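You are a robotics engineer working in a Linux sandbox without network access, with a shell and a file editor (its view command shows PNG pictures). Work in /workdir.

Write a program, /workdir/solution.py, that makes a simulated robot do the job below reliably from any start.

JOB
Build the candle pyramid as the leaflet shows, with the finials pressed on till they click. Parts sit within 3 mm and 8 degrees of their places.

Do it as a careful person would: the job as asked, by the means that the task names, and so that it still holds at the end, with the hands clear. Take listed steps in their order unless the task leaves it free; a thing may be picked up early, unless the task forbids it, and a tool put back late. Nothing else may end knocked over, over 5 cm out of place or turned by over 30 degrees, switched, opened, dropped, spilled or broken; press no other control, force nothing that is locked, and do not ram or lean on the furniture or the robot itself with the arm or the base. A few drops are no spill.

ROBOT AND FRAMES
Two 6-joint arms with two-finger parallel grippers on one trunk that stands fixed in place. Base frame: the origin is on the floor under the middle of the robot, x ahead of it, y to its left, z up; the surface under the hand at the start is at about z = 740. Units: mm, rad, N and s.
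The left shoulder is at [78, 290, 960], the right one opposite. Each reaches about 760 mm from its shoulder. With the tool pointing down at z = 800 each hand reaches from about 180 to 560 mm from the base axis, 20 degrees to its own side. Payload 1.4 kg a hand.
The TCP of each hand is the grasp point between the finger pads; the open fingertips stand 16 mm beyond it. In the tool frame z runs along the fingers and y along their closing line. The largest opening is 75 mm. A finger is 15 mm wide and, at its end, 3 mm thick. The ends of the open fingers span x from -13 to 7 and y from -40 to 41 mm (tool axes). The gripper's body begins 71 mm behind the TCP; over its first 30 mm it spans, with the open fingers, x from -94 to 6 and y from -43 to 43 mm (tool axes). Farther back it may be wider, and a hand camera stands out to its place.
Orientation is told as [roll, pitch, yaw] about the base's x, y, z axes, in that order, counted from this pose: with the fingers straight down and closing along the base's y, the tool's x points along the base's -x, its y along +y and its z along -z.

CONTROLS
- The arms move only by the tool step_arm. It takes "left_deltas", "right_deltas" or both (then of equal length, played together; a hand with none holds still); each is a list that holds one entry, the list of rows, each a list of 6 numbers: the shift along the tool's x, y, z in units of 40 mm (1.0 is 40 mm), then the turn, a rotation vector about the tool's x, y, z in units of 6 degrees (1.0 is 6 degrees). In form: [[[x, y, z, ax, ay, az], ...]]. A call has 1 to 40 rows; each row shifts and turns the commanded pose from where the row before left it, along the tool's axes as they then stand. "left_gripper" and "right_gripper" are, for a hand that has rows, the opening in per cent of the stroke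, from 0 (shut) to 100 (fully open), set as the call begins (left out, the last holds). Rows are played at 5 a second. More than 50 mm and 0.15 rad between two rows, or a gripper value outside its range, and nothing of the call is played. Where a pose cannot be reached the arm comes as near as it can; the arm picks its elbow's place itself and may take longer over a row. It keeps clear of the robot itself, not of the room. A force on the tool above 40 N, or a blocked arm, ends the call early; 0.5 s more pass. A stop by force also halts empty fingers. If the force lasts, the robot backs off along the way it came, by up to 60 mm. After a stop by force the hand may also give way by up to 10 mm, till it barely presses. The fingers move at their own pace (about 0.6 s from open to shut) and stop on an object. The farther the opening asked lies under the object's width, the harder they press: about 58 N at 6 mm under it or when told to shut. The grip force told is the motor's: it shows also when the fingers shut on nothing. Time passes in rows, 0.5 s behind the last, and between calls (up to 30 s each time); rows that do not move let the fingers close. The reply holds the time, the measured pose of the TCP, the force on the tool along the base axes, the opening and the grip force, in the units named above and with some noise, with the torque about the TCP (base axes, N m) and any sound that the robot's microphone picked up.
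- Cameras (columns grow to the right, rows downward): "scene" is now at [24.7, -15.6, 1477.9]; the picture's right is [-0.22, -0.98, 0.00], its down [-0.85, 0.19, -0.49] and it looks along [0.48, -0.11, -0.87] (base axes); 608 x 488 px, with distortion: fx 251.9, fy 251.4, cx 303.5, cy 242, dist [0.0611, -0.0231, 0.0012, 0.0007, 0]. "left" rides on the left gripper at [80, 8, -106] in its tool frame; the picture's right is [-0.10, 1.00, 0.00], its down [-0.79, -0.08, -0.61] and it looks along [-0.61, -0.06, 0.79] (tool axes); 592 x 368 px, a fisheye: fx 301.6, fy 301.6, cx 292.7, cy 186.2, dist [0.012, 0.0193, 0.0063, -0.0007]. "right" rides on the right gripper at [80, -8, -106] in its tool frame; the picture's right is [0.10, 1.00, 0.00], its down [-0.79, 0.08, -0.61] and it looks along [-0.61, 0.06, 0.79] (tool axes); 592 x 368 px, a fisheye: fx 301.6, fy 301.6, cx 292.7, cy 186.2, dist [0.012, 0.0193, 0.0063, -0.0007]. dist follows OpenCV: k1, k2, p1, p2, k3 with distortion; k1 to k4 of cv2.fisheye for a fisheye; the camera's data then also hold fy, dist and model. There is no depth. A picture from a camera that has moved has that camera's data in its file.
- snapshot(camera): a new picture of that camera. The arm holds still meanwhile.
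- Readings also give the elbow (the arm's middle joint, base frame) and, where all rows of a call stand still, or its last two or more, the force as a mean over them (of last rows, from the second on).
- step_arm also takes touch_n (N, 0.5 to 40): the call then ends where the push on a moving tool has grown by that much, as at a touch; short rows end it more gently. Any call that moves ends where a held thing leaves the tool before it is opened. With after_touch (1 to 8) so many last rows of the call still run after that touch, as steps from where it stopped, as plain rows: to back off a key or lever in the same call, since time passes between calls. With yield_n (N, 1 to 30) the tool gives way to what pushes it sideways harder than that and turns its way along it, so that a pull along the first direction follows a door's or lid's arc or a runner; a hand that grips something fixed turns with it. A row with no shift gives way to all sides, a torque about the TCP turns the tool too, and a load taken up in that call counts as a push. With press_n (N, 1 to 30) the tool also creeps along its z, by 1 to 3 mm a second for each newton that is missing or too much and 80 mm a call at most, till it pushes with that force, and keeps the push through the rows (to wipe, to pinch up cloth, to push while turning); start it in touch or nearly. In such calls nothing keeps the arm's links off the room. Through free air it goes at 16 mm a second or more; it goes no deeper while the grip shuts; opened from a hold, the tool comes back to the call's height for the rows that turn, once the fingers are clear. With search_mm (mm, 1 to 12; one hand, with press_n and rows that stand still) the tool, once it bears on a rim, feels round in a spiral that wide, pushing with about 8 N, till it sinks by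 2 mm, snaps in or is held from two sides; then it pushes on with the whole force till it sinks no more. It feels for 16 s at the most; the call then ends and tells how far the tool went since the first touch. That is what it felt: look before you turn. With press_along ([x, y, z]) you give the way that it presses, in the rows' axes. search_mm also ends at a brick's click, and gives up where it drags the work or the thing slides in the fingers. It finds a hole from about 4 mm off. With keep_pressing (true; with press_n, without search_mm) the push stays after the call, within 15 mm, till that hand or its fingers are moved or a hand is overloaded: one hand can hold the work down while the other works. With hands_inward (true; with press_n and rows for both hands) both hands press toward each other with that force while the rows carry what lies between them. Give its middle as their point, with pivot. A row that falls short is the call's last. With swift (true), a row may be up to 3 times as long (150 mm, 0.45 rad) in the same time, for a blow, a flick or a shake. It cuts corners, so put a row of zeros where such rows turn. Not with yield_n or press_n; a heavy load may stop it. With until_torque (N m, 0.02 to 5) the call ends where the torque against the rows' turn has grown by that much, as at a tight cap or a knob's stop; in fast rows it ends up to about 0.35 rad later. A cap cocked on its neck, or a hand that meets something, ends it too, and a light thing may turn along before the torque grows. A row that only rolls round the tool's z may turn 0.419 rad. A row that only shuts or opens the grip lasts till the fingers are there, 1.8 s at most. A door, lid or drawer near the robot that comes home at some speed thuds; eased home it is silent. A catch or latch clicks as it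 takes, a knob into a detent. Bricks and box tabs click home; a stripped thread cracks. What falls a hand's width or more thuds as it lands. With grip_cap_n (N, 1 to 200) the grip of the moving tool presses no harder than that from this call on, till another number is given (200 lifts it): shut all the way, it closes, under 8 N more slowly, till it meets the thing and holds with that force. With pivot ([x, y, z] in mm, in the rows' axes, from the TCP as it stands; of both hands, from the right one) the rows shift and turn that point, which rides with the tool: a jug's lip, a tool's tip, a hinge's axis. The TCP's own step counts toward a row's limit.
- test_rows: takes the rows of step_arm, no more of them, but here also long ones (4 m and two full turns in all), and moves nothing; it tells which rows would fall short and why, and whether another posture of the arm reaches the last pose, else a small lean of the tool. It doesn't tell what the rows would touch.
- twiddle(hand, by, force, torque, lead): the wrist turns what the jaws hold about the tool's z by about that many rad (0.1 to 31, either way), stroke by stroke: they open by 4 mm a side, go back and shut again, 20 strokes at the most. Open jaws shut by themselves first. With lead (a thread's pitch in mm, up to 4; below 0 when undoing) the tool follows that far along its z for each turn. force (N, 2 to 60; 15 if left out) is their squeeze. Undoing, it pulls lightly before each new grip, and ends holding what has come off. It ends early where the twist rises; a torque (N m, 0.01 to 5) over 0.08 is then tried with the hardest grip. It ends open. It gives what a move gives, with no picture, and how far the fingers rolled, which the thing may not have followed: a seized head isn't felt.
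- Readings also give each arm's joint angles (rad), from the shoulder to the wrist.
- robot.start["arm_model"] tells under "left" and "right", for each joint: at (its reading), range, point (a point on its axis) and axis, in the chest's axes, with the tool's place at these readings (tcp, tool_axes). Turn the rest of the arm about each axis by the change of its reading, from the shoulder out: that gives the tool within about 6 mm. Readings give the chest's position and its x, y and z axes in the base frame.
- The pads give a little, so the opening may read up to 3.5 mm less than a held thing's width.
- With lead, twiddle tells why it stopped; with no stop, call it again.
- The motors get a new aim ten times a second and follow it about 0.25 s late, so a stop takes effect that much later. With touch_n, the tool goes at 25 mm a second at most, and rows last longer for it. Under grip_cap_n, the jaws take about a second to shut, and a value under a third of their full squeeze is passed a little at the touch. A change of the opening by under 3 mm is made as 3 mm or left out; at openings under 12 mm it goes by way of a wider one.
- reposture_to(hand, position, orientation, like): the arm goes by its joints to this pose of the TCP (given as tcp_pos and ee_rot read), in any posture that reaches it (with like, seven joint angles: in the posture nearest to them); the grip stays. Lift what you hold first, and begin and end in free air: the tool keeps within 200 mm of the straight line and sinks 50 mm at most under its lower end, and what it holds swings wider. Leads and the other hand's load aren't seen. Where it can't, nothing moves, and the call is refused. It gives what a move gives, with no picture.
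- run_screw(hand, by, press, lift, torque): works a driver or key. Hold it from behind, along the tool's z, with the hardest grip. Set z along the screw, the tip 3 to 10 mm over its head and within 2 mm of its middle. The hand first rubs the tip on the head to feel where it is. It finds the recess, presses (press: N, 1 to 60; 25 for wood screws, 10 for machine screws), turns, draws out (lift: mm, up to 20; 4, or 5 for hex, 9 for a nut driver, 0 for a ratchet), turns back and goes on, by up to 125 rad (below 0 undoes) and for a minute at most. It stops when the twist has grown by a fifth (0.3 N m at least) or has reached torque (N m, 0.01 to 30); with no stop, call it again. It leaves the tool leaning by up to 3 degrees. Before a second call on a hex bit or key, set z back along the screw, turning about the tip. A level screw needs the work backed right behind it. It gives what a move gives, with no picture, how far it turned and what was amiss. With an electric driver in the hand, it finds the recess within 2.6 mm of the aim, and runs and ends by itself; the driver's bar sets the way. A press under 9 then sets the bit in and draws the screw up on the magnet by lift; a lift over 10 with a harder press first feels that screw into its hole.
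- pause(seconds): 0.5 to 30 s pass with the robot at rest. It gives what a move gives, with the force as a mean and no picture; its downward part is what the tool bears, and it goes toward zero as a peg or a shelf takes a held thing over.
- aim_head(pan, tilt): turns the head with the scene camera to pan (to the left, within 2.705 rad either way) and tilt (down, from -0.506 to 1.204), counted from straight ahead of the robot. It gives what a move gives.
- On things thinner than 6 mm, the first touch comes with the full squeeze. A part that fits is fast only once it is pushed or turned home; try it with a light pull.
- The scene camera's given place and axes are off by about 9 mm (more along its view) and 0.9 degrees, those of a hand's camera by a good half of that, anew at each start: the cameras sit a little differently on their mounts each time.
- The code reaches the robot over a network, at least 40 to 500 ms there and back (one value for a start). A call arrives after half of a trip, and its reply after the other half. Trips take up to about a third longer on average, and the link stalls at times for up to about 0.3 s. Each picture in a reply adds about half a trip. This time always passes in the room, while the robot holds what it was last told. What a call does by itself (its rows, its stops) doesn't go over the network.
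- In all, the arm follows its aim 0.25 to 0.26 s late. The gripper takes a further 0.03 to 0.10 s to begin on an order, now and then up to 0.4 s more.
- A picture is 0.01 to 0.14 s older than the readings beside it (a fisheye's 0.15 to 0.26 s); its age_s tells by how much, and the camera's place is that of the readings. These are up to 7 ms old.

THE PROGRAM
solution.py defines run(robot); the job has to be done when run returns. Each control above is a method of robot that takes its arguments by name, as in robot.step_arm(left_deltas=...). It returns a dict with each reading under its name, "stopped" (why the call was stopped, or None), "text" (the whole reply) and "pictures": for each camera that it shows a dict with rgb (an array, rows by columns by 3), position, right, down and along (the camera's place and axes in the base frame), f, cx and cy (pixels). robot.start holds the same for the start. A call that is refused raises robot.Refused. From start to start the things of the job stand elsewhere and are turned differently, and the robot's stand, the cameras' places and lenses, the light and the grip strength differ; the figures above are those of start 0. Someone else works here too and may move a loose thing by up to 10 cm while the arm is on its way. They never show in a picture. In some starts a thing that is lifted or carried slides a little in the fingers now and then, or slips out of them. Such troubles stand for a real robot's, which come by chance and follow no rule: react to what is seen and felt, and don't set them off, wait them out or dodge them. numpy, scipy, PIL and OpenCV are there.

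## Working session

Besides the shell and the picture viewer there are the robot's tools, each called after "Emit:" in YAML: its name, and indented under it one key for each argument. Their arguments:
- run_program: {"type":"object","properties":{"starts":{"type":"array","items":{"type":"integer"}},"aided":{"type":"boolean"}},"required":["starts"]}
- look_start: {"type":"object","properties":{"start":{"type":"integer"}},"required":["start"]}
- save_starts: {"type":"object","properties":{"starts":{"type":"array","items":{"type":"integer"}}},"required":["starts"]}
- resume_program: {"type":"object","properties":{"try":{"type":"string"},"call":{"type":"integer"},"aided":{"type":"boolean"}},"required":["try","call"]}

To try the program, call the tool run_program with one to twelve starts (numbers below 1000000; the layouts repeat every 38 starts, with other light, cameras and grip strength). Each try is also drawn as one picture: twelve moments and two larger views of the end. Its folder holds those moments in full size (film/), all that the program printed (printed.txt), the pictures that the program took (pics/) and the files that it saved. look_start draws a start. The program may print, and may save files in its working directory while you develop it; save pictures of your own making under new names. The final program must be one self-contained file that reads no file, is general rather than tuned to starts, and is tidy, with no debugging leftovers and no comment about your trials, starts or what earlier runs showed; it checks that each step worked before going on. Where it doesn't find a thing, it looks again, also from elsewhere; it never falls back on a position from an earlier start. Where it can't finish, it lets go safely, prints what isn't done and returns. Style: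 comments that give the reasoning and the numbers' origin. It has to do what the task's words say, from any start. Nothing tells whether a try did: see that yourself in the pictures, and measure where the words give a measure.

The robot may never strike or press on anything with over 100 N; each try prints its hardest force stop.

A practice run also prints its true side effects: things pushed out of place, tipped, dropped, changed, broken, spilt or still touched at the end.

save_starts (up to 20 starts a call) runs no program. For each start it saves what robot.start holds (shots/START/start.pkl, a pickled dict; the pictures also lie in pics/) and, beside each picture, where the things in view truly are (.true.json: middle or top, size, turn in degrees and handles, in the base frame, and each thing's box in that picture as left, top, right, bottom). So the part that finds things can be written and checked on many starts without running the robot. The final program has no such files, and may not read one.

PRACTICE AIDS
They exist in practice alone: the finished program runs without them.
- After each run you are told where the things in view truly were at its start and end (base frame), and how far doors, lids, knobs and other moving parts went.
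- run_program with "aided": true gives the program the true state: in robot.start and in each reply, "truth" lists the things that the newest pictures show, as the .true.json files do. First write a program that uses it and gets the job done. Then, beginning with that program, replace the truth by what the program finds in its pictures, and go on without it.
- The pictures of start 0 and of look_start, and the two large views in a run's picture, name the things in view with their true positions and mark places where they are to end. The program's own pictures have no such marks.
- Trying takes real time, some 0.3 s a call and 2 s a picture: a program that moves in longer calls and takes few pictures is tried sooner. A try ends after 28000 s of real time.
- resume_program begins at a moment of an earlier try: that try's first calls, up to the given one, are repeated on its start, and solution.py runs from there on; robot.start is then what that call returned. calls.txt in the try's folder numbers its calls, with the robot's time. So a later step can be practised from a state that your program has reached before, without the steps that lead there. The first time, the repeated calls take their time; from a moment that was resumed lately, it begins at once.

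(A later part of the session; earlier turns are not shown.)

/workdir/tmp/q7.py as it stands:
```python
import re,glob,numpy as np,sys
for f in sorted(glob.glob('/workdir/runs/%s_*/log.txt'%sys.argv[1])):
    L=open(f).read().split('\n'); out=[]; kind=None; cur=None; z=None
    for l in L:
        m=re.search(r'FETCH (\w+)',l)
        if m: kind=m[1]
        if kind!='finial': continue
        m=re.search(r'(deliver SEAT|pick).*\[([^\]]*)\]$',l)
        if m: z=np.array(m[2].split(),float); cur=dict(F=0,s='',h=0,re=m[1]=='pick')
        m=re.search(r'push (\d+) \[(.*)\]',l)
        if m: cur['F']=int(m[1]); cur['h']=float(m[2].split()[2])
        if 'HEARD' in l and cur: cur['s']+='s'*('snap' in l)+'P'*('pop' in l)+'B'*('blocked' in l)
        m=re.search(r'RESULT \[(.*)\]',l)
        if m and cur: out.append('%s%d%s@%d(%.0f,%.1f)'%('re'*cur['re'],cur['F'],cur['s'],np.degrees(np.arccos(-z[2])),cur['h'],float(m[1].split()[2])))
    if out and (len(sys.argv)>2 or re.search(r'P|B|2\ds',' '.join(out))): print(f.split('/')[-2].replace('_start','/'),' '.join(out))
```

```bash
cd /workdir && cat src/p8*.py src/p9*.py src/dev_job.py exp.py
```

```text
# ---------------------------------------------------------------- the job

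# The leaflet's steps after the base: the part, what carries it, where on that its foot goes, and the mouths.
STEPS = [(TURNTABLE, BASE, [23.2 * UP], [7.8]),
         (TREE, TURNTABLE, TREE_FEET, [7.2]),
         (PILLAR, BASE, PILLAR_FEET, [12]),
         (CANDLE, BASE, CUPS, [10.5]),
         (CROWN, BASE, [130 * UP], [17]),
         (FINIAL, PILLAR, [131 * UP], [8]),
         (SHAFT, CROWN, [-100 * UP], [125, 20]),
         (WHEEL, SHAFT, [148.6 * UP], [13.4])]
TIGHT = CANDLE, FINIAL
REGRASP = 5.0       # the cost of setting a part down and taking it anew
AWKWARD = 7.0       # a grasp that costs more is worth avoiding
HOPELESS = 25.0     # what it counts to have no grasp at all
SURE_REACH = 630.0  # from an arm's root, to a part that lies on the bench


def seats_on(things, step):
    shape, carrier, feet, mouths = step
    seats = [Seat(shape, thing, frame(foot), mouths) for thing in things if thing.shape is carrier for foot in feet]
    return sorted(seats, key=lambda seat: -seat.place[0])   # far ones first, while the way to them is free


def pyramid_on(base, steps):
    """The base with the seats of all parts that these steps put on it."""
    things = [base]
    for step in steps:
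        things += seats_on(things, step)
    return things


def is_tippy(thing):
    return thing.shape in (TREE, PILLAR, SHAFT) and not tilt_of(thing.pose)


def carried(things, way):
    return [Thing(thing.shape, way @ thing.pose, FIXED) for thing in things]


def swept(parts, base, way):
    """The parts that the base would brush on that move."""
    centres = np.linspace(base.place, moved(way, base.place), 5)[:, :2]
    gaps = [cKDTree(moved(part.pose, part.shape.skin)[:, :2]).query(centres)[0] - BASE.radius for part in parts]
    return [part for part, gap in zip(parts, gaps) if gap.min() < min(gap[0] - 0.5, 11)]


class Builder(Handler):
    site = np.zeros(3)  # where the base was last found to stand well
    ready_for = None    # the number of the step that the bench was last made ready for

    def build(self):
        if not self.things:  #DEV-
            self.get_to_know()
            checkpoint(self, "survey")  #DEV
        for _ in range(40):     # twice the number of parts, since some may have to be set again
            if not self.persist():
                return
        raise Trouble("parts keep coming off")

    def advance(self, thorough):
        """Sets the next part in the leaflet's order and tells whether there was one. If not, the hands go clear."""
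        for number, step in enumerate(STEPS):
            if self.open_seats(step):
                if any(arm.held and arm.held.shape is not step[0] for arm in self.arms):
                    self.deliver(self.places_aside())
                if thorough and not any(arm.held for arm in self.arms):
                    self.prepare(number)
                for _ in range(8 if thorough and step[0] is PILLAR else 0):
                    if not any(self.rake_in(finial, self.open_seats(step)[0]) for finial in self.loose(FINIAL)):
                        break
                self.fill(self.open_seats(step)[0])
                checkpoint(self, step[0].name)  #DEV
                return True
        self.back_off(True)
        return False

    def prepare(self, number):
        if np.linalg.norm(self.one(BASE).place - self.site) > 15:
            self.set_base(number)
        elif number != self.ready_for:
            self.clear_behind(number)
        self.site = self.one(BASE).place
        if number != self.ready_for and STEPS[number][0] is PILLAR:
            self.square_turntable()
        self.ready_for = number

    def get_to_know(self):
        """Surveys the bench, and looks again from elsewhere while that fails or a part is missing."""
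        for pan in (0, 0.25, -0.25):
            try:
                self.survey(pan)
                break
            except Trouble as trouble:
                print(f"Trouble: {trouble}.")
        else:
            raise Trouble("the kit cannot be made out")
        for _ in range(2):
            if any(len(self.all(shape)) < count for shape, count in COUNTS.items() if shape is not LEAFLET):
                self.take_stock()

    def find_missing(self):
        """A tree or a pillar that is found upright in its hole needs no pressing, so it counts as set."""
        known = list(self.things)
        super().find_missing()
        for seat in seats_on(self.things, STEPS[1]) + seats_on(self.things, STEPS[2]):
            for part in self.loose(seat.shape):
                if part not in known and seat.has(part, 2):
                    seat.keep(part)

    def persist(self):
        """Advances by one part, and after trouble tries anew. The last tries leave out what only prepares."""
        for attempt in range(9):
            try:
                return self.advance(attempt < 5)
            except Trouble as trouble:
                print(f"Trouble: {trouble}.")
                note("TROUBLE", trouble); trouble_hook(self)  #DEV
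                self.recover(isinstance(trouble, Changed), attempt % 3 == 2)
        raise Trouble("too many tries have failed")

    def recover(self, changed, afresh):
        """Backs off, and takes stock if the bench has changed. To begin afresh, it also empties the hands."""
        for arm in self.arms:
            if not arm.is_parked():
                self.mishaps.append(arm.pose)
                arm.doubt += np.diag([0.004, 0.004]) ** 2   # a contact may have taught it wrong leads
        for attempt in range(4):
            try:
                self.back_off(afresh and attempt < 2)
            except Trouble as trouble:
                print(f"Trouble: {trouble}.")
                note("TROUBLE2", trouble)  #DEV
                changed = True
            if all(arm.is_parked() for arm in self.arms):
                return self.take_stock() if changed or afresh else None
        raise Trouble("an arm cannot get clear")

    def back_off(self, emptied):
        for arm in sorted(self.arms, key=lambda arm: (arm.held is not None, -arm.opening)):
            if arm.held and arm.held.clicked:
                seats = [seat for step in STEPS if step[0] is arm.held.shape for seat in seats_on(self.things, step)]
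                self.finish([arm], min(seats, key=lambda seat: np.linalg.norm(seat.offset(arm.held))))
            if arm.held and emptied and self.best_place(self.places_aside())[0] < np.inf:
                self.deliver(self.places_aside())
            self.park(arm)

    def places_aside(self):
        """Where the held part can be put down: as it would rest, or failing that, however it sits in the fingers."""
        part, relief = self.arms[0].held or self.arms[1].held, self.relief()
        stations = self.stations_for(part.shape, relief)
        for station in stations:
            station.rest = REGRASP * is_tippy(station)
        for spot, heading, lean in itertools.product(self.free_spots(relief, part.shape.reach + 10), (-45, 0, 45), (0, 30)):
            rotation = attitude(heading * DEG, lean * DEG)
            depth = -(np.r_[FINGER_POINTS, moved(part.local, part.shape.skin)] @ rotation[2]).min()
            stations.append(Seat(part.shape, None, frame(spot + (depth + 2) * UP, rotation) @ part.local))
            stations[-1].rest = HOPELESS
        return stations

    def open_seats(self, step):
        self.one(step[1])
        return [seat for seat in seats_on(self.things, step)
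                if not any(part.parent is seat.parent and seat.has(part, 5) for part in self.all(seat.shape))]

    def loose(self, shape):
        return [part for part in self.all(shape) if part.parent is None]

    def pick_cost(self, part, relief):
        return Holds(self.arms, part, relief).costs.min()

    def set_base(self, number):
        """Slides and turns the base by one of its cups, if need be, so that all seats and all parts can be got at."""
        base = self.one(BASE)
        group = [base] + [thing for thing in self.things if base in thing.chain()[1:]]
        staying = []
        for _ in range(8):  # the cup turns a little in the grip, and parts may have to be moved in between
            parts = [part for shape in (FINIAL, TREE, TURNTABLE, CROWN, WHEEL) for part in self.loose(shape) if part not in staying]
            move = self.plan_base(group, parts, number)
            blocking = swept(parts, base, move[0]) if move else []
            if blocking:
                if not self.move_aside(blocking[0], *carried([base], move[0])):
                    staying.append(blocking[0])
                continue
            if move:
                self.drag(group, *move)
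            if not (self.clear_behind(number) or move):
                return

    def plan_base(self, group, parts, number):
        """The best move for the base, if any is worth while. The parts can be taken out of its way."""
        base, small = group[0], sorted((part for part in parts if part.shape.is_small), key=lambda part: -part.middle[0])
        now = {part: self.pick_cost(part, self.relief([part])) for part in parts}
        at_best = {part: np.clip(self.pick_cost(part, self.relief([*group, part])), AWKWARD, 3 * HOPELESS) for part in small}

        def cost(way, limit):
            there, gone = Thing(BASE, way @ base.pose, FIXED), swept(parts, base, way)
            total = sum(2 * REGRASP + now[part] for part in gone)
            for part in small:
                if total < limit and part not in gone and np.linalg.norm(part.middle - there.middle) < 250:
                    then = self.pick_cost(part, self.relief([*group, *gone, part], [there]))
                    total += np.clip(then, at_best[part], 3 * HOPELESS) - at_best[part]
            return total + self.hardest_seat(there, number, limit - total)

        shifts = [np.zeros(3)] + [length * level(way * DEG) for length in (20, 40, 60, 85, 115) for way in range(90, 271, 30)]
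        cups = [Thing(CUP, frame(cup), FIXED, base) for cup in CUPS]
        return self.plan_slide(group, cups, shifts, range(-42, 43, 14), cost, parts)

    def shift_rack(self, part):
        """Makes room for a part by sliding the long rack, by less than what would count as out of place."""
        for rack in self.all(LONG_RACK):
            riders = [shaft for shaft in self.loose(SHAFT) if stands_in(shaft, rack)]
            home, group = self.homes.setdefault(rack, rack.place), [rack, *riders, *self.all(SLEEVE)]
            shifts = [home - rack.place + length * level(way * DEG) for length in (25, 40) for way in range(0, 360, 45)]
            bars = [Thing(BAR, frame([0, y, 0], turn_z(90 * DEG)), FIXED, rack) for y in (-30, 0, 30)]
            move = self.plan_slide(group, bars, shifts, [0],
                                   lambda way, limit: self.pick_cost(part, self.relief([part, *group], carried(group, way))))
            if move:
                self.drag(group, *move)

    def square_turntable(self):
        """Turns the turntable back by one of its trees, since setting them may have spun it."""
        turntable, trees = self.one(TURNTABLE), self.all(TREE)
        for _ in range(3):
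            spin = -wrapped(bearing(turntable.local[:3, 0]), 90 * DEG) / DEG
            note("SPIN", spin)  #DEV
            move = abs(spin) > 3 and self.plan_slide([turntable, *trees], trees, [np.zeros(3)], [spin],
                                                     lambda way, limit: HOPELESS * np.allclose(way, np.eye(4)))
            if not move:
                return
            self.drag([turntable, *trees], *move)

    def plan_slide(self, group, handles, shifts, spins, cost, movable=()):
        """The move of a thing, with what stands in it, that lowers the cost most for the least effort, if one does."""
        thing, fixed, others, whole = group[0], self.relief([*group, *movable]), self.relief(group), self.relief()
        holds = [Holds(self.arms, handle, whole, picking=False) for handle in handles]
        tools, openings = np.reshape([each.tools for each in holds], (-1, 4, 4)), np.ravel([each.openings for each in holds])
        moves = [(1 + np.linalg.norm(shift) / 70 + (spin / 35) ** 2, shift, spin * DEG) for shift in shifts for spin in spins]
        least, best = cost(np.eye(4), np.inf), None
        for effort, shift, spin in sorted(moves, key=lambda move: move[0]):
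            shares = np.linspace(0, 1, 5)
            ways = frame(thing.place + shares[:, None] * shift, turn_z(shares * spin)) @ frame(-thing.place)
            gaps = fixed.gaps(moved(ways @ thing.pose, thing.shape.skin), below=-1.0)
            if effort + 1.5 > least or gaps.min() < min(gaps[0], 11):
                continue
            total = effort + cost(ways[-1], least - effort)
            if total < least:
                drags = np.stack([each.costs for each in holds], 1).reshape(2, -1)
                for (arm, each), way in itertools.product(zip(self.arms, drags), ways[2::2]):
                    each[each < np.inf] += pose_costs(arm, way @ tools[each < np.inf], others, openings.max())
                if drags.min() < np.inf:
                    which, grasp = np.unravel_index(drags.argmin(), drags.shape)
                    least, best = total, (ways[-1], self.arms[which], tools[grasp], openings[grasp])
                    note("  base move", thing.shape.name, shift, spin / DEG, total - effort, drags.min())  #DEV
        return best

    def drag(self, group, way, arm, tool, opening):
        thing, slack = group[0], group[0].slack
        self.grasp(arm, thing, tool, opening, opening - PICK_ROOM)
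        try:
            arm.glide(way @ arm.pose, 5.0, learn=False)
        finally:
            for each in group:
                if each.parent not in group:
                    each.hang(each.parent, way @ each.pose, each.slack)
            self.release(arm)
        thing.slack = slack * [4, 4, 1, 1, 1, 3]
        self.see([arm], thing)
        thing.slack = slack
        note("  base now", thing.place, bearing(thing.local[:3, 0]) / DEG)  #DEV

    def foresee(self, base, number, without=(), besides=()):
        """The relief as it will be when the step of that number begins."""
        used = [BASE] + [step[0] for step in STEPS[:number]]
        return self.relief([*without, *(thing for thing in self.things if thing.shape in used or thing.foot is not None)],
                           [*besides, *pyramid_on(base, STEPS[:number])])

    def hardest_seat(self, base, now, limit):
        """The cost of the hardest seat from this step on, on a base in that place, or any cost over the limit."""
        worst = 0.0
        for number in (3, 5, 1, 2, 6, 7):   # the likeliest to be hard come first
            if number >= now and worst < min(limit, HOPELESS):
                relief = self.foresee(base, number)
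                for seat in seats_on(pyramid_on(base, STEPS[:number]), STEPS[number]):
                    if worst < min(limit, HOPELESS):
< truncated lines 286-315 >
...hand for the next stroke, or for that seat.
        """
        strokes, relief = self.strokes_for(finial), self.relief([finial])
        if strokes and not any(arm.held for arm in self.arms):
            seat.find_holds(self.arms, relief)
            detour = np.min([start.find_holds(self.arms, relief).least + start.rest for start, _ in strokes], 0)
            cost, *pick = self.best_pick(self.loose(PILLAR), [seat], detour)
            note("RAKE pick", cost, detour.min())  #DEV
            if cost < np.inf:
                self.lift(self.fetch(*pick))
        choices = []
        for arm, (start, way) in itertools.product([arm for arm in self.arms if arm.held], strokes):
            tools = start.pose @ SPINS @ inverse(arm.held.local)
            costs = np.max([pose_costs(arm, shifted(tools, share * way), relief, arm.opening, start.lift) for share in (0, 0.5, 1)], 0)
            costs += start.rest + self.unease(tools)
            if costs.min() < np.inf:
                choices.append((costs.min(), arm, Seat(PILLAR, finial, start.local @ SPINS[costs.argmin()]), way))
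        if choices:
            _, arm, start, way = min(choices, key=lambda choice: choice[0])
            note("RAKE", finial.middle, finial.pose[:3, 2], "way", way, "pillar", start.pose[:3, 2], "cost", _, start.rest)  #DEV
            self.place(arm, start)
            arm.glide(shifted(start.tool(arm.held, -2), way), 4.0, learn=False)
            self.things.remove(finial)
            self.back_off(False)
            self.take_stock()
            checkpoint(self, "rake")  #DEV
        return bool(choices)

    def strokes_for(self, finial):
        """For a finial that needs them, pairs of a pillar's place behind it and the way to draw it from there."""
        if any(np.hypot(*(finial.middle - arm.calibration.root)[:2]) < SURE_REACH for arm in self.arms):
            return []
        now, later = self.relief([finial]), self.foresee(self.one(BASE), 6, self.all(FINIAL))
        if self.pick_cost(finial, later) < 2 * AWKWARD:
            return []
        spot, strokes = np.r_[finial.middle[:2], TABLE], []
        for direction in level(np.arange(100, 261, 20) * DEG):
            # It turns as it is pushed, so a goal is the better the more of its turns can be picked up there.
            cost = min([HOPELESS] + [length / 25 + np.mean([
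                min(self.pick_cost(Thing(FINIAL, frame(spot + length * direction, turn_z(spin * DEG)) @ FINIAL.rests()[1], FIXED), later), HOPELESS)
                for spin in (0, 45, 90, 135)]) for length in (45, 90, 135) if now.gaps(spot + np.outer(range(20, length, 5), direction)) >= 15])
            for arm, slant in itertools.product(self.arms, (5, 20, 35)) if cost < HOPELESS else ():
                pose = frame(spot - (FINIAL.reach + 11) * direction + 8 * UP, turn_z(bearing(spot - arm.calibration.root)) @ turn_y(-slant * DEG))
                if now.gaps(moved(shifted(pose, np.outer(range(0, 61, 10), direction)), PILLAR.skin)).min() >= 6:
                    strokes.append((Seat(PILLAR, finial, inverse(finial.pose) @ pose), 60 * direction))
                    strokes[-1][0].rest = cost + slant / 15
        return strokes

    def fill(self, seat):
        """Brings a part to the seat, by way of places on the bench if no one grasp will do."""
        for _ in range(5):
            relief, places = self.relief(), [seat]
            stuck = [part for part in self.loose(seat.shape) if seat.has(part, 30)]
            seat.find_holds(self.arms, self.relief(stuck))
            if stuck and seat.shape in TIGHT and np.hypot(*seat.offset(stuck[0])[:2]) < 4 and tilt_of(stuck[0].pose) < 12 * DEG:
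                # It has found its way in. Lifting a finial from here could pull its pillar out.
                if self.finish([self.fetch(*self.best_pick(stuck, places)[1:])], seat):
                    return
                continue
            if not any(arm.held for arm in self.arms):
                parts = stuck or self.loose(seat.shape)
                if parts and all(self.pick_cost(part, self.relief([part])) > 2 * AWKWARD for part in parts):
                    self.shift_rack(parts[0])
                    relief = self.relief()
                cost, *pick = self.best_pick(parts, places)
                if cost > seat.holds.costs.min() + REGRASP + 4:
                    places += self.stations(seat, self.relief(parts) if len(parts) == 1 else relief)
                    cost, *pick = self.best_pick(parts, places)
                note("FETCH", seat.shape.name, "for", seat.place, "cost", cost)  #DEV
                self.lift(self.fetch(*pick))
            if len(places) == 1 and self.best_place(places)[0] > seat.holds.costs.min() + 3 * REGRASP:
                places += self.stations(seat, relief)
            if self.deliver(places):
                return
        raise Trouble(f"the {seat.shape.name} does not come to sit")

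    def stations(self, seat, relief):
        """Free places on the bench, each with the cost of getting a part from there to the seat."""
        stations = self.stations_for(seat.shape, relief)
        for station in stations:
            station.find_holds(self.arms, relief)
        for _ in range(3):
            onward = np.min([place.holds.least + place.rest for place in [seat] + stations], 0)
            for station in stations:
                station.rest = REGRASP * (1 + 3 * is_tippy(station)) + (station.holds.costs + onward).min()
        return stations

    def stations_for(self, shape, relief):
        turns = turn_z(np.arange(0, 360, 45) * DEG)
        stations = [Seat(shape, None, frame(spot, spin) @ rest) for rest in shape.rests()
                    for spot in self.free_spots(relief, min(shape.reach, np.inf if tilt_of(rest) else shape.radius + 20) + 10)
                    for spin in turns[:8 if tilt_of(rest) else 1 + GRASPS[shape].keyed]]
        if shape is TREE:
            # A hand that has taken a lying tree meets the bench before the tree is upright. But a
            # candle cup takes the tree's foot at a slant, and there it can be taken anew.
            stations += [Seat(TREE, self.one(BASE), frame(cup + 10 * UP, spin @ turn_y(20 * DEG)) @ frame(-5 * UP))
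                         for cup in CUPS for spin in turns]
        return stations

    def free_spots(self, relief, radius):
        """The roomiest spots within easy reach of the left arm, of the right one and of both."""
        heights = relief.layers[0][tuple(np.moveaxis(GRID[..., :2] - relief.CORNER, -1, 0).astype(int))]
        bench = ndimage.binary_fill_holes(ndimage.binary_closing(self.bare, iterations=3))
        inside, room, headroom = (GRID_STEP * ndimage.distance_transform_edt(free) for free in (bench, heights == 0, heights < 60))
        room = np.minimum(room, inside + 0.6 * max(radius - 50, 0))     # a large part may overhang the bench a little
        stretch = [(np.abs(np.linalg.norm((GRID - arm.calibration.root)[..., :2], axis=2) - 390) - 40).clip(0) for arm in self.arms]
        merits, spots = np.where(room > radius, room.clip(None, radius + 35) + 0.3 * headroom.clip(None, 160), -np.inf), []
        for penalty in [np.maximum(*stretch), *stretch] * 2:
            if merits.max() > -np.inf:
                spots.append(GRID.reshape(-1, 3)[np.argmax(merits - 0.5 * penalty)])
                merits[np.linalg.norm(GRID - spots[-1], axis=2) < 80] = -np.inf
        return spots

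    def best_pick(self, parts, places, detour=0.0):
        """The cheapest way to take one of the parts to one of the places."""
        picks = [(np.inf, None, None, None)]
        onward = detour + np.min([place.holds.least + place.rest for place in places] or [np.inf], 0)
        for part in parts:
            holds = Holds(self.arms, part, self.relief([part]))
            costs = holds.costs + onward + self.unease(holds.tools)
            picks.append((costs.min(), part, holds, np.unravel_index(costs.argmin(), costs.shape)))
        return min(picks, key=lambda pick: pick[0])

    def fetch(self, part, holds, choice):
        if part is None:
            raise Trouble("no part for this step can be got at")
        arm = self.arms[choice[0]]
        note("  pick", part.middle, "tilt %.0f" % (tilt_of(part.pose) / DEG), arm.name, holds.costs[choice], holds.tools[choice[1:]][:3, 2])  #DEV
        self.grasp(arm, part, holds.tools[choice[1:]], holds.openings[choice[1:]], GRASPS[part.shape].widths[choice[1]])
        self.take(arm, part, GRASPS[part.shape].crossings[choice[1]])
        return arm

    def best_place(self, places):
        """The cheapest of the places for the part as it sits in the hand, with the spin to give it there."""
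        arm, relief, choices = self.arms[self.arms[0].held is None], self.relief(), [(np.inf, None, None, None)]
        for place in places:
            spins = SPINS[::9] if GRASPS[place.shape].keyed else SPINS
            tools = place.pose @ spins @ inverse(arm.held.local)
            costs = np.minimum(*(pose_costs(arm, tools, relief, arm.opening + 2 + RELEASE_ROOM, place.lift, reserve)
                                 + 4 * (1 - reserve) for reserve in (0, 1)))
            costs += place.rest + self.unease(tools) + 25 * tools[:, 2, 1] ** 2
            choices.append((costs.min(), arm, place, spins[costs.argmin()]))
        return min(choices, key=lambda choice: choice[0])

    def deliver(self, places):
        """Puts the held part down in the best of the places; tells whether it now sits in the pyramid."""
        cost, arm, seat, spin = self.best_place(places)
        if np.isinf(cost):
            raise Trouble("there is no place for the part as it is held")
        note("  deliver", "SEAT" if seat.mouths else "station", seat.middle, cost - seat.rest, (seat.pose @ spin @ inverse(arm.held.local))[:3, 2])  #DEV
        seat = Seat(seat.shape, seat.parent, seat.local @ spin, seat.mouths)
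        return self.finish(self.place(arm, seat), seat)

    def finish(self, arms, seat):
        """Presses the held part home if it is a tight one, lets go of it and looks whether it sits."""
        arm, part = arms[0], arms[0].held
        home = not seat.mouths or part.shape not in TIGHT or part.clicked or self.press(arm, seat)
        part.hang(None, seat.pose, sigmas(1, 2.5, 1.5, 1) if seat.mouths else sigmas(2.5, 2, 10, 1) if seat.parent else STANDING)
        if part.clicked:
            seat.keep(part)
        self.release(arm)
        if seat.parent:
            self.see(arms, part, self.landmarks(seat))
            note("RESULT", part.middle - seat.middle, tilt_of(part.pose) / DEG)  #DEV
            if seat.mouths and seat.has(part, 2.5 if home else 1.2):
                seat.keep(part)
            if self.fallen(0.65 * GOOD):
                raise Changed("a part of the pyramid does not show")
        self.park(self.other(arm))
        return part.parent is not None


def run(robot):
    builder = Builder(robot)
    try:
        builder.build()
        print("The pyramid is built.")
    except (Trouble, robot.Refused) as trouble:
        print(f"Giving up: {trouble}.")
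        for _ in range(3):
            with contextlib.suppress(Trouble, robot.Refused):
                builder.back_off(True)
        for shape, *_ in STEPS:
            missing = COUNTS[shape] - sum(part.foot is not None for part in builder.all(shape))
            if missing:
                print(f"Not done: {missing} x {shape.name}.")
import io, os
LOG=open('log.txt','w'); CLOCK=[None]; SEEN=[0]
def note(*a): print('%4d'%(CLOCK[0].n if CLOCK[0] else 0),*['%.2f'%x if isinstance(x,(float,np.floating)) else x for x in a],file=LOG,flush=True)
def sounds(t): return [l[:90] for l in dict.fromkeys(t.split("\n")) if any(w in l.lower() for w in('sound','click','thud','slid','slip','heard'))]
def seen(b,views,fits,subjects):
    SEEN[0]+=1; ims=[]
    for v in views:
        F=[f for (w,t),f in fits.items() if w is v]; c=v.project(subjects[-1].place*.6+subjects[-1].middle*.4); R=110 if subjects[-1].shape.radius<30 else 170
        im=cv2.resize((np.clip((v.rgb/255.)**.75*1.15,0,1)*255).astype(np.uint8),None,fx=3,fy=3,interpolation=cv2.INTER_CUBIC)
        for f in F:
            W=getattr(f,'weights',None)
            if W is None or len(W)!=len(f.pixels): W=np.zeros(len(f.pixels))
            for p,w in zip(f.pixels,W): cv2.circle(im,tuple(int(x) for x in((p+.5)*3-.5)*16),22,(0,255,255) if w>.4 else (255,0,255),-1,cv2.LINE_AA,4)
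        c=np.clip(c,R,v.size-R).astype(int); im=im[3*(c[1]-R):3*(c[1]+R),3*(c[0]-R):3*(c[0]+R)][::-1,::-1,::-1]
        ims.append(cv2.resize(im,(600,600),interpolation=cv2.INTER_AREA))
    cv2.imwrite('look%03d.jpg'%SEEN[0],np.hstack(ims))
    note('  look',SEEN[0],' | '.join(' '.join('%s%d'%(t.shape.name[:2],f.quality*100) for (w,t),f in fits.items() if w is v) for v in views),
         'arm',twist_of(inverse(views[0].parent.pose_at(views[0].parent.angles))@views[0].parent.local)[:3].round(1))
class Pick(pickle.Pickler):
    def persistent_id(s,o):
        if isinstance(o,Recorder): return ('robot',)
        if isinstance(o,Shape): return ('shape',ALL_SHAPES.index(o))
        if isinstance(o,type) and globals().get(o.__name__) is o and o.__module__==Shape.__module__: return ('class',o.__name__)
class Unpick(pickle.Unpickler):
    def persistent_load(s,p): return CLOCK[0] if p[0]=='robot' else ALL_SHAPES[p[1]] if p[0]=='shape' else globals()[p[1]]
ALL_SHAPES=[BASE,TURNTABLE,CROWN,WHEEL,PILLAR,CANDLE,TREE,FINIAL,SHAFT,WIDE_RACK,LONG_RACK,LEAFLET,SLEEVE,*FINGERS,PALM,WRIST,CUP,BAR]
def checkpoint(b,label=''):
    v,b.views=b.views,[]
    with open('state%d.pkl'%CLOCK[0].n,'wb') as f: Pick(f).dump(b)
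    b.views=v; note('CHECKPOINT',label,'t=%.0f'%CLOCK[0].time,'cpu=%.0f'%time.process_time(),'mem=%d'%(__import__('resource').getrusage(0).ru_maxrss/1024))
    if os.path.exists('/workdir/tmp/stop_at') and label==open('/workdir/tmp/stop_at').read().strip(): raise RuntimeError('stop at')
def begin(robot,cls):
    CLOCK[0]=r=Recorder(robot)
    if robot.start['time_s']>1:
        f=open('/workdir/tmp/resume.txt').read().strip(); r.n=int(f.split('state')[-1][:-4]); b=Unpick(open(f,'rb')).load(); b.__class__=cls
        if not hasattr(b,'casts'): b.casts=old_casts(f)
        for a in b.arms:
            if not hasattr(a,'calls_since_pin'): a.calls_since_pin=np.inf; a.readings=robot.start[a.name+'_joint angles']
        return b
    return cls(r)
def old_casts(f):
    import glob
    return {c:bench_tint(cv2.imread(sorted(glob.glob(os.path.dirname(f)+'/pics/*_%s.*g'%c))[0])[...,::-1]) for c in('left','right','scene')}
TROUBLES=[0]
def trouble_hook(b):
    TROUBLES[0]+=1
    if os.path.exists('/workdir/tmp/stop_on_trouble') or TROUBLES[0]>13 or CLOCK[0].time>5000: traceback.print_exc(file=LOG); raise RuntimeError('stop')
def run(robot):
    b=begin(robot,Builder)
    try: b.build(); note('DONE')
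    except Exception: traceback.print_exc(file=LOG,chain=False); LOG.flush()
```

```bash
cd /workdir && sed -n 284,318p src/p8*.py && cat src/p5*.py
```

```text
                for seat in seats_on(pyramid_on(base, STEPS[:number]), STEPS[number]):
                    if worst < min(limit, HOPELESS):
                        worst = max(worst, seat.find_holds(self.arms, relief).costs.min())
        return min(worst, HOPELESS)

    def clear_behind(self, now):
        """Brings parts of later steps out from where the growing pyramid would shut them in; tells whether there were any."""
        base, cleared = self.one(BASE), False
        for number, step in list(enumerate(STEPS))[now + 1:]:
            for part in self.loose(step[0]):
                cost = self.pick_cost(part, self.foresee(base, number + 1, self.all(step[0])))
                if cost > AWKWARD and self.pick_cost(part, self.relief([part])) < cost - REGRASP:
                    cleared |= self.move_aside(part, base)
        return cleared

    def move_aside(self, part, base):
        """Puts the part where it can be got at when the pyramid has grown on that base; tells whether it could."""
        number = [step[0] for step in STEPS].index(part.shape)
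        seat = seats_on(pyramid_on(base, STEPS[:number]), STEPS[number])[-1]
        seat.find_holds(self.arms, self.foresee(base, number))
        stations = self.stations(seat, self.relief([part], pyramid_on(base, STEPS[:number + 1])))
        note("CLEAR", part.shape.name, part.middle.round())  #DEV
        cost, *pick = self.best_pick([part], stations)
        if cost < np.inf:
            self.lift(self.fetch(*pick))
            self.deliver(stations)
        return bool(cost < np.inf)

    def rake_in(self, finial, seat):
        """Draws a finial nearer that lies beyond the fingers' reach, and tells whether it has.

        The rake is the foot of a pillar, which then stays in the hand for the next stroke, or for that seat.
        """
        strokes, relief = self.strokes_for(finial), self.relief([finial])
        if strokes and not any(arm.held for arm in self.arms):
# ---------------------------------------------------------------- survey

# Looks for either hand: x, y to its own side, z, then in degrees the heading toward the middle,
# the lean and a sideways tilt. They cover the bench, turn every joint both ways, and stay
# 80 mm over the tallest part, more than an arm is off before it is calibrated.
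SURVEY = [(230, 330, 990, 0, -7, 0), (430, 330, 1010, -10, 8, 0), (520, 230, 1000, 60, 30, -15),
          (420, 230, 1000, 95, 6, 0), (400, 60, 1000, 85, 12, -10), (420, 60, 1010, 10, 10, 10),
          (235, 70, 990, 0, -7, 0), (380, 110, 1000, -65, 5, 15), (330, 220, 980, 40, 35, 0)]
LARGE = BASE, CROWN, WHEEL, TURNTABLE, LONG_RACK, WIDE_RACK
# The holes in which parts may stand: the part, what has the holes, and where in that the part's foot is.
SOCKETS = [(CANDLE, WIDE_RACK, [(x, y, 4) for x in (-27, 27) for y in (-72, -24, 24, 72)]),
           (PILLAR, WIDE_RACK, [(x, y, 13) for x in (-27, 27) for y in (-72, -24, 24, 72)]),
           (SHAFT, LONG_RACK, [(0, y, 4) for y in (-94.5, 94.5)]),
           (TREE, TURNTABLE, TREE_FEET), (PILLAR, BASE, PILLAR_FEET), (CANDLE, BASE, CUPS)]
COUNTS = {**dict.fromkeys(LARGE, 1), CANDLE: 4, PILLAR: 4, SHAFT: 1, TREE: 4, FINIAL: 4, LEAFLET: 1}
LEVELS = 0, 22, 9, 31, 139  # where a part may come to lie: bench, base or rack, a loose disc, turntable, crown
STANDING, SEATED = sigmas(1.5, 0.2, 0.2, 2), sigmas(0.3, 0.3, 0.15, 4)


def double(thing, slack, pose=None):
    """A stand-in for the thing, for fits that are not to move it."""
    other = Thing(thing.shape, thing.pose if pose is None else pose, slack)
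    other.members = thing, *thing.members
    return other


class Shot:
    """A hand's picture with the readings beside it and the fits of the things that it shows."""

    def __init__(self, arm, picture):
        self.arm, self.motors, self.sense, self.fits = arm, arm.motors, arm.sense, {}
        self.view = View(picture, arm.mount, FIXED, arm)

    def place_view(self, slack):
        calibration = self.arm.calibration
        self.view.hang(None, calibration.pose(self.motors - calibration.play * self.sense) @ self.arm.mount, slack)
        self.view.screens = [screen for screen in self.view.screens if screen.parent] + self.arm.body()


def find_mount(arm, shots):
    """Finds how the camera sits on the hand, from the fingers in its pictures."""
    camera = Node(arm.mount, sigmas(4, 4, 0.6, 0.6), arm)
    for shot in shots:
        shot.view.hang(camera, camera.pose, FIXED)
    for _ in range(2):
        fits = measure([(shot.view, finger) for shot in shots[::-2] for finger in arm.fingers], arm.hand)
        camera.slack = sigmas(1, 1, 0.3, 0.3)
    if np.median([fit.quality for fit in fits]) < GOOD:
        raise Trouble(f"the {arm.name} camera does not show its fingers")
    arm.mount = camera.local
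    for shot in shots:
        shot.view.screen_with(arm.hand)
        shot.place_view(FIXED)


def calibrate(shots):
    """Finds the arms' errors and the things' places on the bench that best explain all fits."""
    rows = [(shot, thing, fit) for shot in shots for thing, fit in shot.fits.items()]
    arms = list(dict.fromkeys(shot.arm for shot, _, _ in rows))
    things = list(dict.fromkeys(thing for _, thing, _ in rows))
    of_arm = np.array([arms.index(shot.arm) for shot, _, _ in rows])
    of_thing = [things.index(thing) for _, thing, _ in rows]
    motors, sense = np.array([(shot.motors, shot.sense) for shot, _, _ in rows]).swapaxes(0, 1)
    unseen = inverse(np.array([shot.arm.mount @ fit.pose for shot, _, fit in rows]))
    strengths, axes = np.linalg.eigh([fit.information for _, _, fit in rows])
    weights = axes * np.sqrt(strengths.clip(0))[:, None]
    before, size = np.array([thing.pose for thing in things]), len(Calibration.SIZES)

    def unpacked(numbers):
        steps = numbers[size * len(arms):].reshape(-1, 3) * [20, 20, 0.3]
        return ([Calibration(arm.side, numbers[size * k:size * (k + 1)]) for k, arm in enumerate(arms)],
                frame(before[:, :3, 3] + steps * [1, 1, 0], turn_z(steps[:, 2]) @ before[:, :3, :3]))

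    def misfits(numbers, trust):
        calibrations, poses = unpacked(numbers)
        tools = np.array([each.pose(motors - each.play * sense) for each in calibrations])[of_arm, range(len(rows))]
        errors = np.einsum("ni,nij->nj", twist_of(unseen @ inverse(tools) @ poses[of_thing]), weights)
        return np.r_[(errors * trust).ravel(), numbers]

    numbers, trust = np.concatenate([arm.calibration.numbers for arm in arms] + [np.zeros(3 * len(things))]), 0.1
    for _ in range(3):
        numbers = least_squares(misfits, numbers, args=(trust,), max_nfev=3, x_scale=10.0).x
        errors = misfits(numbers, 1.0)[:6 * len(rows)].reshape(-1, 6)
        # An arm repeats itself less well than a fit does, and a fit that is far off is a wrong one.
        trust = 0.4 / np.sqrt(1 + (errors ** 2).sum(1, keepdims=True) / 12 ** 2)
    calibrations, poses = unpacked(numbers)
    for arm, calibration in zip(arms, calibrations):
        arm.calibration = calibration
        arm.drop_trim()
    for thing, pose in zip(things, poses):
        thing.hang(None, pose, STANDING)


def map_bench(evidence):
    """Over the grid: where the bench is bare, and heights for whatever else stands about."""
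    green, grey = (evidence.slices(colour, 0).sum(0) for colour in ("bench", "grey"))
    seen = green[..., 1]
    bare = green[..., 0] > 0.6 * seen + 0.1
    unknown = ndimage.binary_opening((seen > 1.5) & (green[..., 0] + grey[..., 0] < 0.25 * seen), np.ones((3, 3)))
    unknown[:np.argmax(bare.sum(1) > 80) + 3] = False   # the floor before the bench
    beside = ~ndimage.binary_dilation(bare.sum(0) > 10, iterations=30)  # the next table's kit has tall rods
    return bare, np.maximum(55 * unknown, 180 * beside)


class Bench:
    """What is known of the bench: the arms, the things on it and the pictures taken of it."""

    def __init__(self, robot):
        self.robot, self.arms = robot, [Arm(robot, "left"), Arm(robot, "right")]
        self.things, self.views = [], []
        self.casts = {camera: bench_tint(picture["rgb"]) for camera, picture in robot.start["pictures"].items()}
        self.bare = self.clutter = np.zeros(GRID.shape[:2])
        self.homes = {}         # where a thing stood before it was slid aside
        self.mirages = []       # where a closer look did not show a part
        self.mishaps = []       # the poses of the hands when there was trouble
        self.random = np.random.default_rng(0)

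    def all(self, shape):
        return [thing for thing in self.things if thing.shape is shape]

    def one(self, shape):
        if not self.all(shape):
            raise Changed(f"the {shape.name} is not to be seen")
        return self.all(shape)[0]

    def whole(self, thing):
        """The thing with the parts that sit on it. Trees and wheel may turn, so they do not count for the base."""
        parts = tuple(part for part in self.things if part.foot is not None and thing in part.parent.chain()
                      and part.shape is not WHEEL and (part.shape is not TREE or part.parent is thing))
        for part in parts:
            part.reseat()
        return joined(thing, parts) if parts else thing

    def large(self):
        return [self.whole(thing) for thing in self.things if thing.shape in LARGE and not thing.parent]

    def picture(self, camera):
        return dict(self.robot.snapshot(camera=camera)["pictures"][camera], bench=self.casts[camera])

    def head_view(self):
        picture = self.picture("scene")
        axes = Rotation.from_matrix(np.transpose([picture["right"], picture["down"], picture["along"]]))
        view = View(picture, frame(picture["position"], axes.as_matrix()), sigmas(12, 8, 0.8, 1.2))
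        return self.anchored(view)

    def anchored(self, view):
        """The view, with its pose corrected by the large things that it shows."""
        measure([(view, double(thing, STANDING)) for thing in self.large()], self.things)
        view.slack = sigmas(1, 1 if self.things else 6, 0.1, 0.1)
        return view

    def survey(self, pan):
        """Calibrates both arms on the large things, then finds all the others. With a pan, all looks are varied."""
        self.things, shots = [], []
        for arm in self.arms:
            arm.calibration = Calibration(arm.side, np.zeros(len(Calibration.SIZES)))
            arm.sweep(arm.parked, 75)
        self.robot.aim_head(pan=pan, tilt=1.05)
        overview = self.head_view()
        for shape in LARGE:
            self.find(shape, [overview], shape.rests())
        base = self.one(BASE)
        for arm in self.arms:
            own = self.tour(arm, pan != 0)
            find_mount(arm, own)
            own.sort(key=lambda shot: -visible(shot.view, base, []))
            for shot in own:
                known = sum(len(other.fits) > 1 for other in own)
                self.sight(shot, sigmas(16, 10, 3, 2.5) / (1 + known), sigmas(4, 0.1, 0.1, 8) / (1 + known))
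                if len(shot.fits) > 1 and known < 4:
                    calibrate(shots + own)
            if sum(len(shot.fits) > 0 for shot in own) < 6:
                raise Trouble(f"the {arm.name} camera shows too little to calibrate its arm")
            shots += own
            calibrate(shots)
        for shot in shots:
            self.sight(shot, sigmas(2, 2, 0.3, 0.3), STANDING)
        calibrate(shots)
        for shot in shots:
            shot.place_view(sigmas(0.7, 0.7, 0.1, 0.1))
        # What the hands do not see clearly as well was a false find of the head's coarse picture.
        self.things = [thing for thing in self.things
                       if sum(shot.fits[thing].quality > 0.6 for shot in shots if thing in shot.fits) > 1]
        self.views = [self.head_view()] + [shot.view for shot in shots]
        self.find_missing()

    def find_missing(self):
        for shape in LARGE:
            self.find(shape, self.views, shape.rests())
        # The leaflet has the wall's colour, so only its edges tell where behind the base it stands.
        behind = [(0, frame(base.place + [x, y, 0])) for base in self.all(BASE) for x in (160, 210) for y in range(-120, 121, 60)]
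        self.find(LEAFLET, self.views[:1], [], behind)
        for shape, carrier, feet in SOCKETS:
            carriers = [thing for thing in self.all(carrier) if thing.parent or carrier is not TURNTABLE]
            # A part that was brushed may be left leaning in its hole.
            for leans in ([np.zeros(3)], 13 * DEG * level(np.arange(0, 360, 90) * DEG)):
                holes = [(0, frame(foot, turn(lean))) for thing in carriers
                         for foot in moved(thing.pose, np.array(feet)) for lean in leans]
                self.find(shape, self.views, [], holes)
        for shaft, rack in itertools.product(self.all(SHAFT), self.all(LONG_RACK)):
            if not self.all(SLEEVE):
                self.things.append(Thing(SLEEVE, inverse(rack.pose) @ frame([*shaft.place[:2], TABLE]), FIXED, rack))
        for height, shape in itertools.product(LEVELS, (TREE, FINIAL, CANDLE, PILLAR, SHAFT)):
            self.find(shape, self.views, shape.rests(height))
        self.bare, self.clutter = map_bench(Evidence(self.views, self.things))

    def take_stock(self):
        """Looks over the bench again, from new places, forgets what is gone and looks for what is missing."""
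        self.views = [self.head_view()]
        for arm in self.arms:
            for shot in self.tour(arm, True) if arm.held is None else ():
                shot.view.screen_with(arm.hand)
                shot.place_view(sigmas(2, 2, 0.3, 0.3))
                self.views.append(self.anchored(shot.view))
        for thing in [thing for thing in self.things if not thing.parent and thing.shape is not LEAFLET]:
            whole = self.whole(thing)
            group = [other for other in self.things if thing in other.chain()]
            self.things = [other for other in self.things if other not in group]
            quality, pose = self.try_place(whole.shape, thing.pose, 0.4)
            if quality < GOOD and whole.members:
                # What is built on the base goes along with it.
                places = Evidence(self.views, self.things).likely_poses(whole.shape, [frame(rotation=pose[:3, :3])])
                quality, pose = max([(quality, pose)] + [self.try_place(whole.shape, place, 1.0) for _, place in places[:3]],
                                    key=lambda trial: trial[0])
            if quality > 0.7 * GOOD or whole.members:
                thing.hang(None, pose, STANDING)
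                self.things += group
            else: note("  gone", thing.shape.name, thing.middle, quality)  #DEV
        self.find_spin()
        for part in self.fallen(GOOD):
            self.things = [thing for thing in self.things if part not in thing.chain()]
        self.find_missing()

    def find_spin(self):
        """Finds in the latest pictures how the turntable stands on its pin, since a touch sets it spinning."""
        for turntable in [thing for thing in self.all(TURNTABLE) if thing.foot is not None]:
            whole = self.whole(turntable)
            views = self.best_views(whole, self.views)[:3]
            for view in views:
                view.hang(None, view.pose, view.slack)
            trials = [double(whole, SEATED, whole.pose @ frame(rotation=turn_z(spin * DEG))) for spin in range(0, 360, 12)]
            # Outline that is in the wrong place counts against a spin. A change has to gain about one hole's worth.
            merits = [sum((fit.quality - 0.3) * fit.count for fit in measure([(view, trial) for view in views], self.things))
                      + 6 * (trial is trials[0]) for trial in trials]
            note("  spin", (bearing(trials[np.argmax(merits)].pose[:3, 0]) - bearing(turntable.pose[:3, 0])) / DEG, np.int32(np.sort(merits)[::-1][:4] - merits[0]))  #DEV
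            turntable.hang(turntable.parent, trials[np.argmax(merits)].pose, SEATED)
            turntable.reseat()

    def fallen(self, least):
        """The loosely standing parts of the pyramid that the latest pictures ought to show and do not, with that quality."""
        def quality(part):
            views = [view for view in self.best_views(part, self.views) if visible(view, part, self.things) > 0.4]
            fits = measure([(view, double(part, 2 * SEATED)) for view in views], self.things)
            return max([fit.quality for fit in fits if fit.count > 2 * Fit.FEWEST] or [GOOD])

        qualities = {part: quality(part) for shape in (TREE, PILLAR, CANDLE) for part in self.all(shape) if part.foot is not None}
        note("  fallen", *["%s%d" % (part.shape.name[:2], 100 * q) for part, q in qualities.items()])  #DEV
        return [part for part in qualities if qualities[part] < least]

    def try_place(self, shape, pose, doubt):
        views = self.best_views(Thing(shape, pose, FIXED), self.views)
        return self.try_pose(shape, pose, views, doubt) if views else (GOOD, pose)

    def tour(self, arm, varied):
        shots, rise = [], max([0] + [thing.top - TABLE - 170 for thing in self.things
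                                     if thing.shape is not LEAFLET and thing.parent not in self.arms])
        for x, y, z, *degrees in SURVEY + varied * self.random.uniform(-1, 1, (len(SURVEY), 6)) * [20, 30, 0, 15, 3, 0]:
            heading, lean, tilt = np.array(degrees) * DEG * [-arm.side, 1, arm.side]
            angles = arm.angles_at(frame([x, y * arm.side, z + rise], attitude(heading, lean) @ turn_x(tilt)))
            if leeway(angles) > 0.04 or not varied:
                arm.sweep(angles, 75)
                shots.append(Shot(arm, self.picture(arm.name)))
        arm.sweep(arm.parked)
        return shots

    def sight(self, shot, view_slack, thing_slack):
        """Fits the things in one of the survey's pictures. Their places are left to the calibration."""
        shot.place_view(view_slack)
        shown = [thing for thing in self.things if visible(shot.view, thing, []) > 0.45]
        fits = measure([(shot.view, double(thing, thing_slack)) for thing in shown], shown)
        shot.fits = {thing: fit for thing, fit in zip(shown, fits) if fit.quality > GOOD}

    def find(self, shape, views, rests, places=None):
        """Looks for the things of that shape that are not known yet: in those resting poses, or at those places."""
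        found, count = [], COUNTS[shape] - len(self.all(shape))
        if count > 0 and places is None:
            taller = [thing for thing in self.things if thing.top > TABLE + moved(rests[0], shape.middle)[2]]
            places = Evidence(views, taller).likely_poses(shape, rests)[:count + 3]
        for score, pose in places if count > 0 else ():
            thing = Thing(shape, pose, FIXED)
            best = self.best_views(thing, views)
            if best:
                pose = max((self.try_pose(shape, guess, best[:2], 1.0) for guess in guesses(shape, pose, rests)),
                           key=lambda trial: trial[0])[1]
                score -= 0.2 * sum(np.linalg.norm(thing.middle - mirage) < 15 for mirage in self.mirages)
                found.append((*self.try_pose(shape, pose, best, 0.4), score))
        if found: note("  find", shape.name, *["%.2f/%.2f@%s" % (q, s, moved(p, shape.middle).round().astype(int).tolist()) for q, p, s in sorted(found, key=lambda t: -t[0] - t[2])[:count + 1]])  #DEV
        for quality, pose, score in sorted(found, key=lambda trial: -trial[0] - trial[2]):
            thing = Thing(shape, pose, STANDING)
            # Slim outlines fit other things' edges by chance with up to 0.48.
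            if quality > (0.5 if shape.lying else GOOD) and len(self.all(shape)) < COUNTS[shape] and self.can_be(thing):
                self.things.append(thing)

    def can_be(self, thing):
        """Whether the thing rests on something and is not within another."""
        skin = moved(thing.pose, thing.shape.skin[::5])
        borne = skin[:, 2].min() < TABLE + 6
        for other in self.things:
            outer, inner = other.shape.distance(moved(inverse(other.pose), np.r_[skin, (skin + thing.middle) / 2])).reshape(2, -1)
            if (inner < 0).mean() > 0.3 or other.shape is thing.shape and np.linalg.norm(thing.middle - other.middle) < 14:
                return False
            borne |= outer.min() < 5 and other.shape is not LEAFLET
        return borne

    def best_views(self, thing, views):
        merits = [visible(view, thing, self.things) ** 2 / np.linalg.norm(view.place - thing.middle) for view in views]
        return [views[k] for k in np.argsort(merits)[:-6:-1] if merits[k] > 0.2 * max(merits)]

    def try_pose(self, shape, pose, views, doubt):
        """Fits the shape near the pose in the views; gives the mean quality and the fitted pose."""
        leaning = 0.2 < tilt_of(pose) < 1.4     # that leaves more freedom, so it has to fit better
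        propped = leaning or tilt_of(pose) > 1 and not shape.is_small
        slack = sigmas(max(5, shape.reach / 10), 3 if propped else 0.3, 8 if propped else 0.5, 15 if shape.reach < 110 else 6)
        thing, before = Thing(shape, pose, doubt * slack), [view.local for view in views]
        fits = measure([(view, thing) for view in views], self.things)
        for view, local in zip(views, before):
            view.local = local
        return np.mean([fit.quality for fit in fits]) - 0.06 * leaning, thing.pose


def guesses(shape, pose, rests):
    """The poses to try at a place that the colours point to, since they say little about the turn."""
    middle = moved(pose, shape.middle) * [1, 1, 0] + UP * TABLE
    if not rests:
        return [pose]
    if shape.is_small:
        rests = rests + [shape.resting(60 * DEG, rests[0][2, 3])] * (shape is TREE)     # it may have toppled against a rack
        return [frame(middle, turn_z(spin * DEG)) @ rest for rest in rests for spin in range(0, 360 if tilt_of(rest) else 1, 45)]
    spins = [0, 180] if tilt_of(pose) else np.arange(3) * 120 / shape.repeats if shape.repeats > 2 else [0]
    return [frame(middle, turn_z(spin * DEG)) @ shifted(pose, -middle) for spin in spins]
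```

```bash
cd /workdir && grep -n "clicked" src/*.py; cat src/dev_rec.py; cat lg.sh; python tmp/q7.py 044 all | tail -30
```

```text
src/p2_shapes.py:255:    clicked = False
src/p4_arm.py:195:                self.held.clicked = True
src/p4_arm.py:238:        if self.held and self.held.clicked and np.any(path != start):
src/p7_hands.py:380:            home = {PILLAR: height < 7, CANDLE: force >= 12 and height < 1}.get(part.shape, part.clicked)
src/p7_hands.py:384:        return home or part.clicked
src/p8_job.py:141:            if arm.held and arm.held.clicked:
src/p8_job.py:471:        home = not seat.mouths or part.shape not in TIGHT or part.clicked or self.press(arm, seat)
src/p8_job.py:473:        if part.clicked:
import pickle, time, sys, traceback
np.set_printoptions(precision=2, suppress=True, linewidth=200)
class Recorder:
    def __init__(s, robot):
        s.robot, s.start, s.Refused, s.f, s.n, s.time = robot, robot.start, robot.Refused, open('rec.pkl', 'wb'), 0, 0
        s.truth = robot.start.get('truth'); s.keep('start', {}, robot.start)
    def keep(s, name, k, r):
        for p in r.get('pictures', {}).values(): p['number'] = s.n
        s.time = r.get('time_s', s.time); s.truth = r.get('truth') or s.truth
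        r = dict(r); r['pictures'] = {c: {a: b for a, b in p.items() if a != 'rgb'} for c, p in r.get('pictures', {}).items()}
        pickle.dump((name, k, r), s.f); s.f.flush()
    def __getattr__(s, name):
        if name.startswith('__'): raise AttributeError(name)
        def call(**k):
            r = getattr(s.robot, name)(**k); s.n += 1; s.keep(name, k, r); return r
        return call
# lg.sh RUN [level] [from] [to]
f=$(ls -d /workdir/runs/$1 )/log.txt; L=${2:-1}
awk -v lo=${3:-0} -v hi=${4:-99999} -v L=$L '/^ *[0-9]+ /{n=$1; s=substr($0,6); match(s,/^ */); if(n>=lo&&n<=hi&&(RLENGTH<L|| (L>=2&&RLENGTH<=L))&&!(L<4&&$2=="settle")&&!(L<3&&$2=="look")) {gsub(/  +/," "); print substr($0,1,150)}; next} /^[A-Za-z<]/&&!/^Traceback/{print substr($0,1,150)}' $f
044/100 8s@87(-5,0.0) 12s@95(-6,0.1) 16s@69(-12,0.0) 12s@66(-7,-0.0)
044/104 12s@67(-8,0.0) 12s@75(-10,-0.0) 16s@76(-15,-0.1) 12s@64(-6,-0.0)
044/107 12s@77(-6,0.0) 12s@65(-6,0.0) 12s@85(-6,0.0) 12s@89(-3,0.1)
044/110 16s@67(-9,0.1) 16s@88(-7,0.2) 12s@75(-4,0.0) 24s@65(-13,0.1)
044/75 8s@76(-4,0.0) 12s@85(-9,0.0) 12s@85(-7,0.2) 12s@86(-10,0.1)
044/76 8s@66(-5,0.0) 12s@85(-6,-0.0) 16s@85(-9,0.1) 8s@87(-4,0.2)
044/79 16s@67(-12,0.1) 12s@75(-8,-0.0) 16s@83(-10,-0.1) 12s@74(-8,0.0)
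044/83 12s@76(-9,0.0) 8s@86(-7,0.1) 12s@73(-9,-0.0) 16s@75(-12,-0.1)
044/84 12s@65(-9,0.0) 12s@67(-9,-0.0) 24sBP@64(-7,0.5) 12s@38(-6,-0.0)
044/90 12s@67(-8,0.1) 12s@67(-8,0.1) 12s@85(-4,0.1) 16s@74(-11,0.1)
044/98 16s@84(-9,0.0) 8s@96(-4,0.4) 12s@66(-6,0.0) 8s@66(-4,0.1)
```

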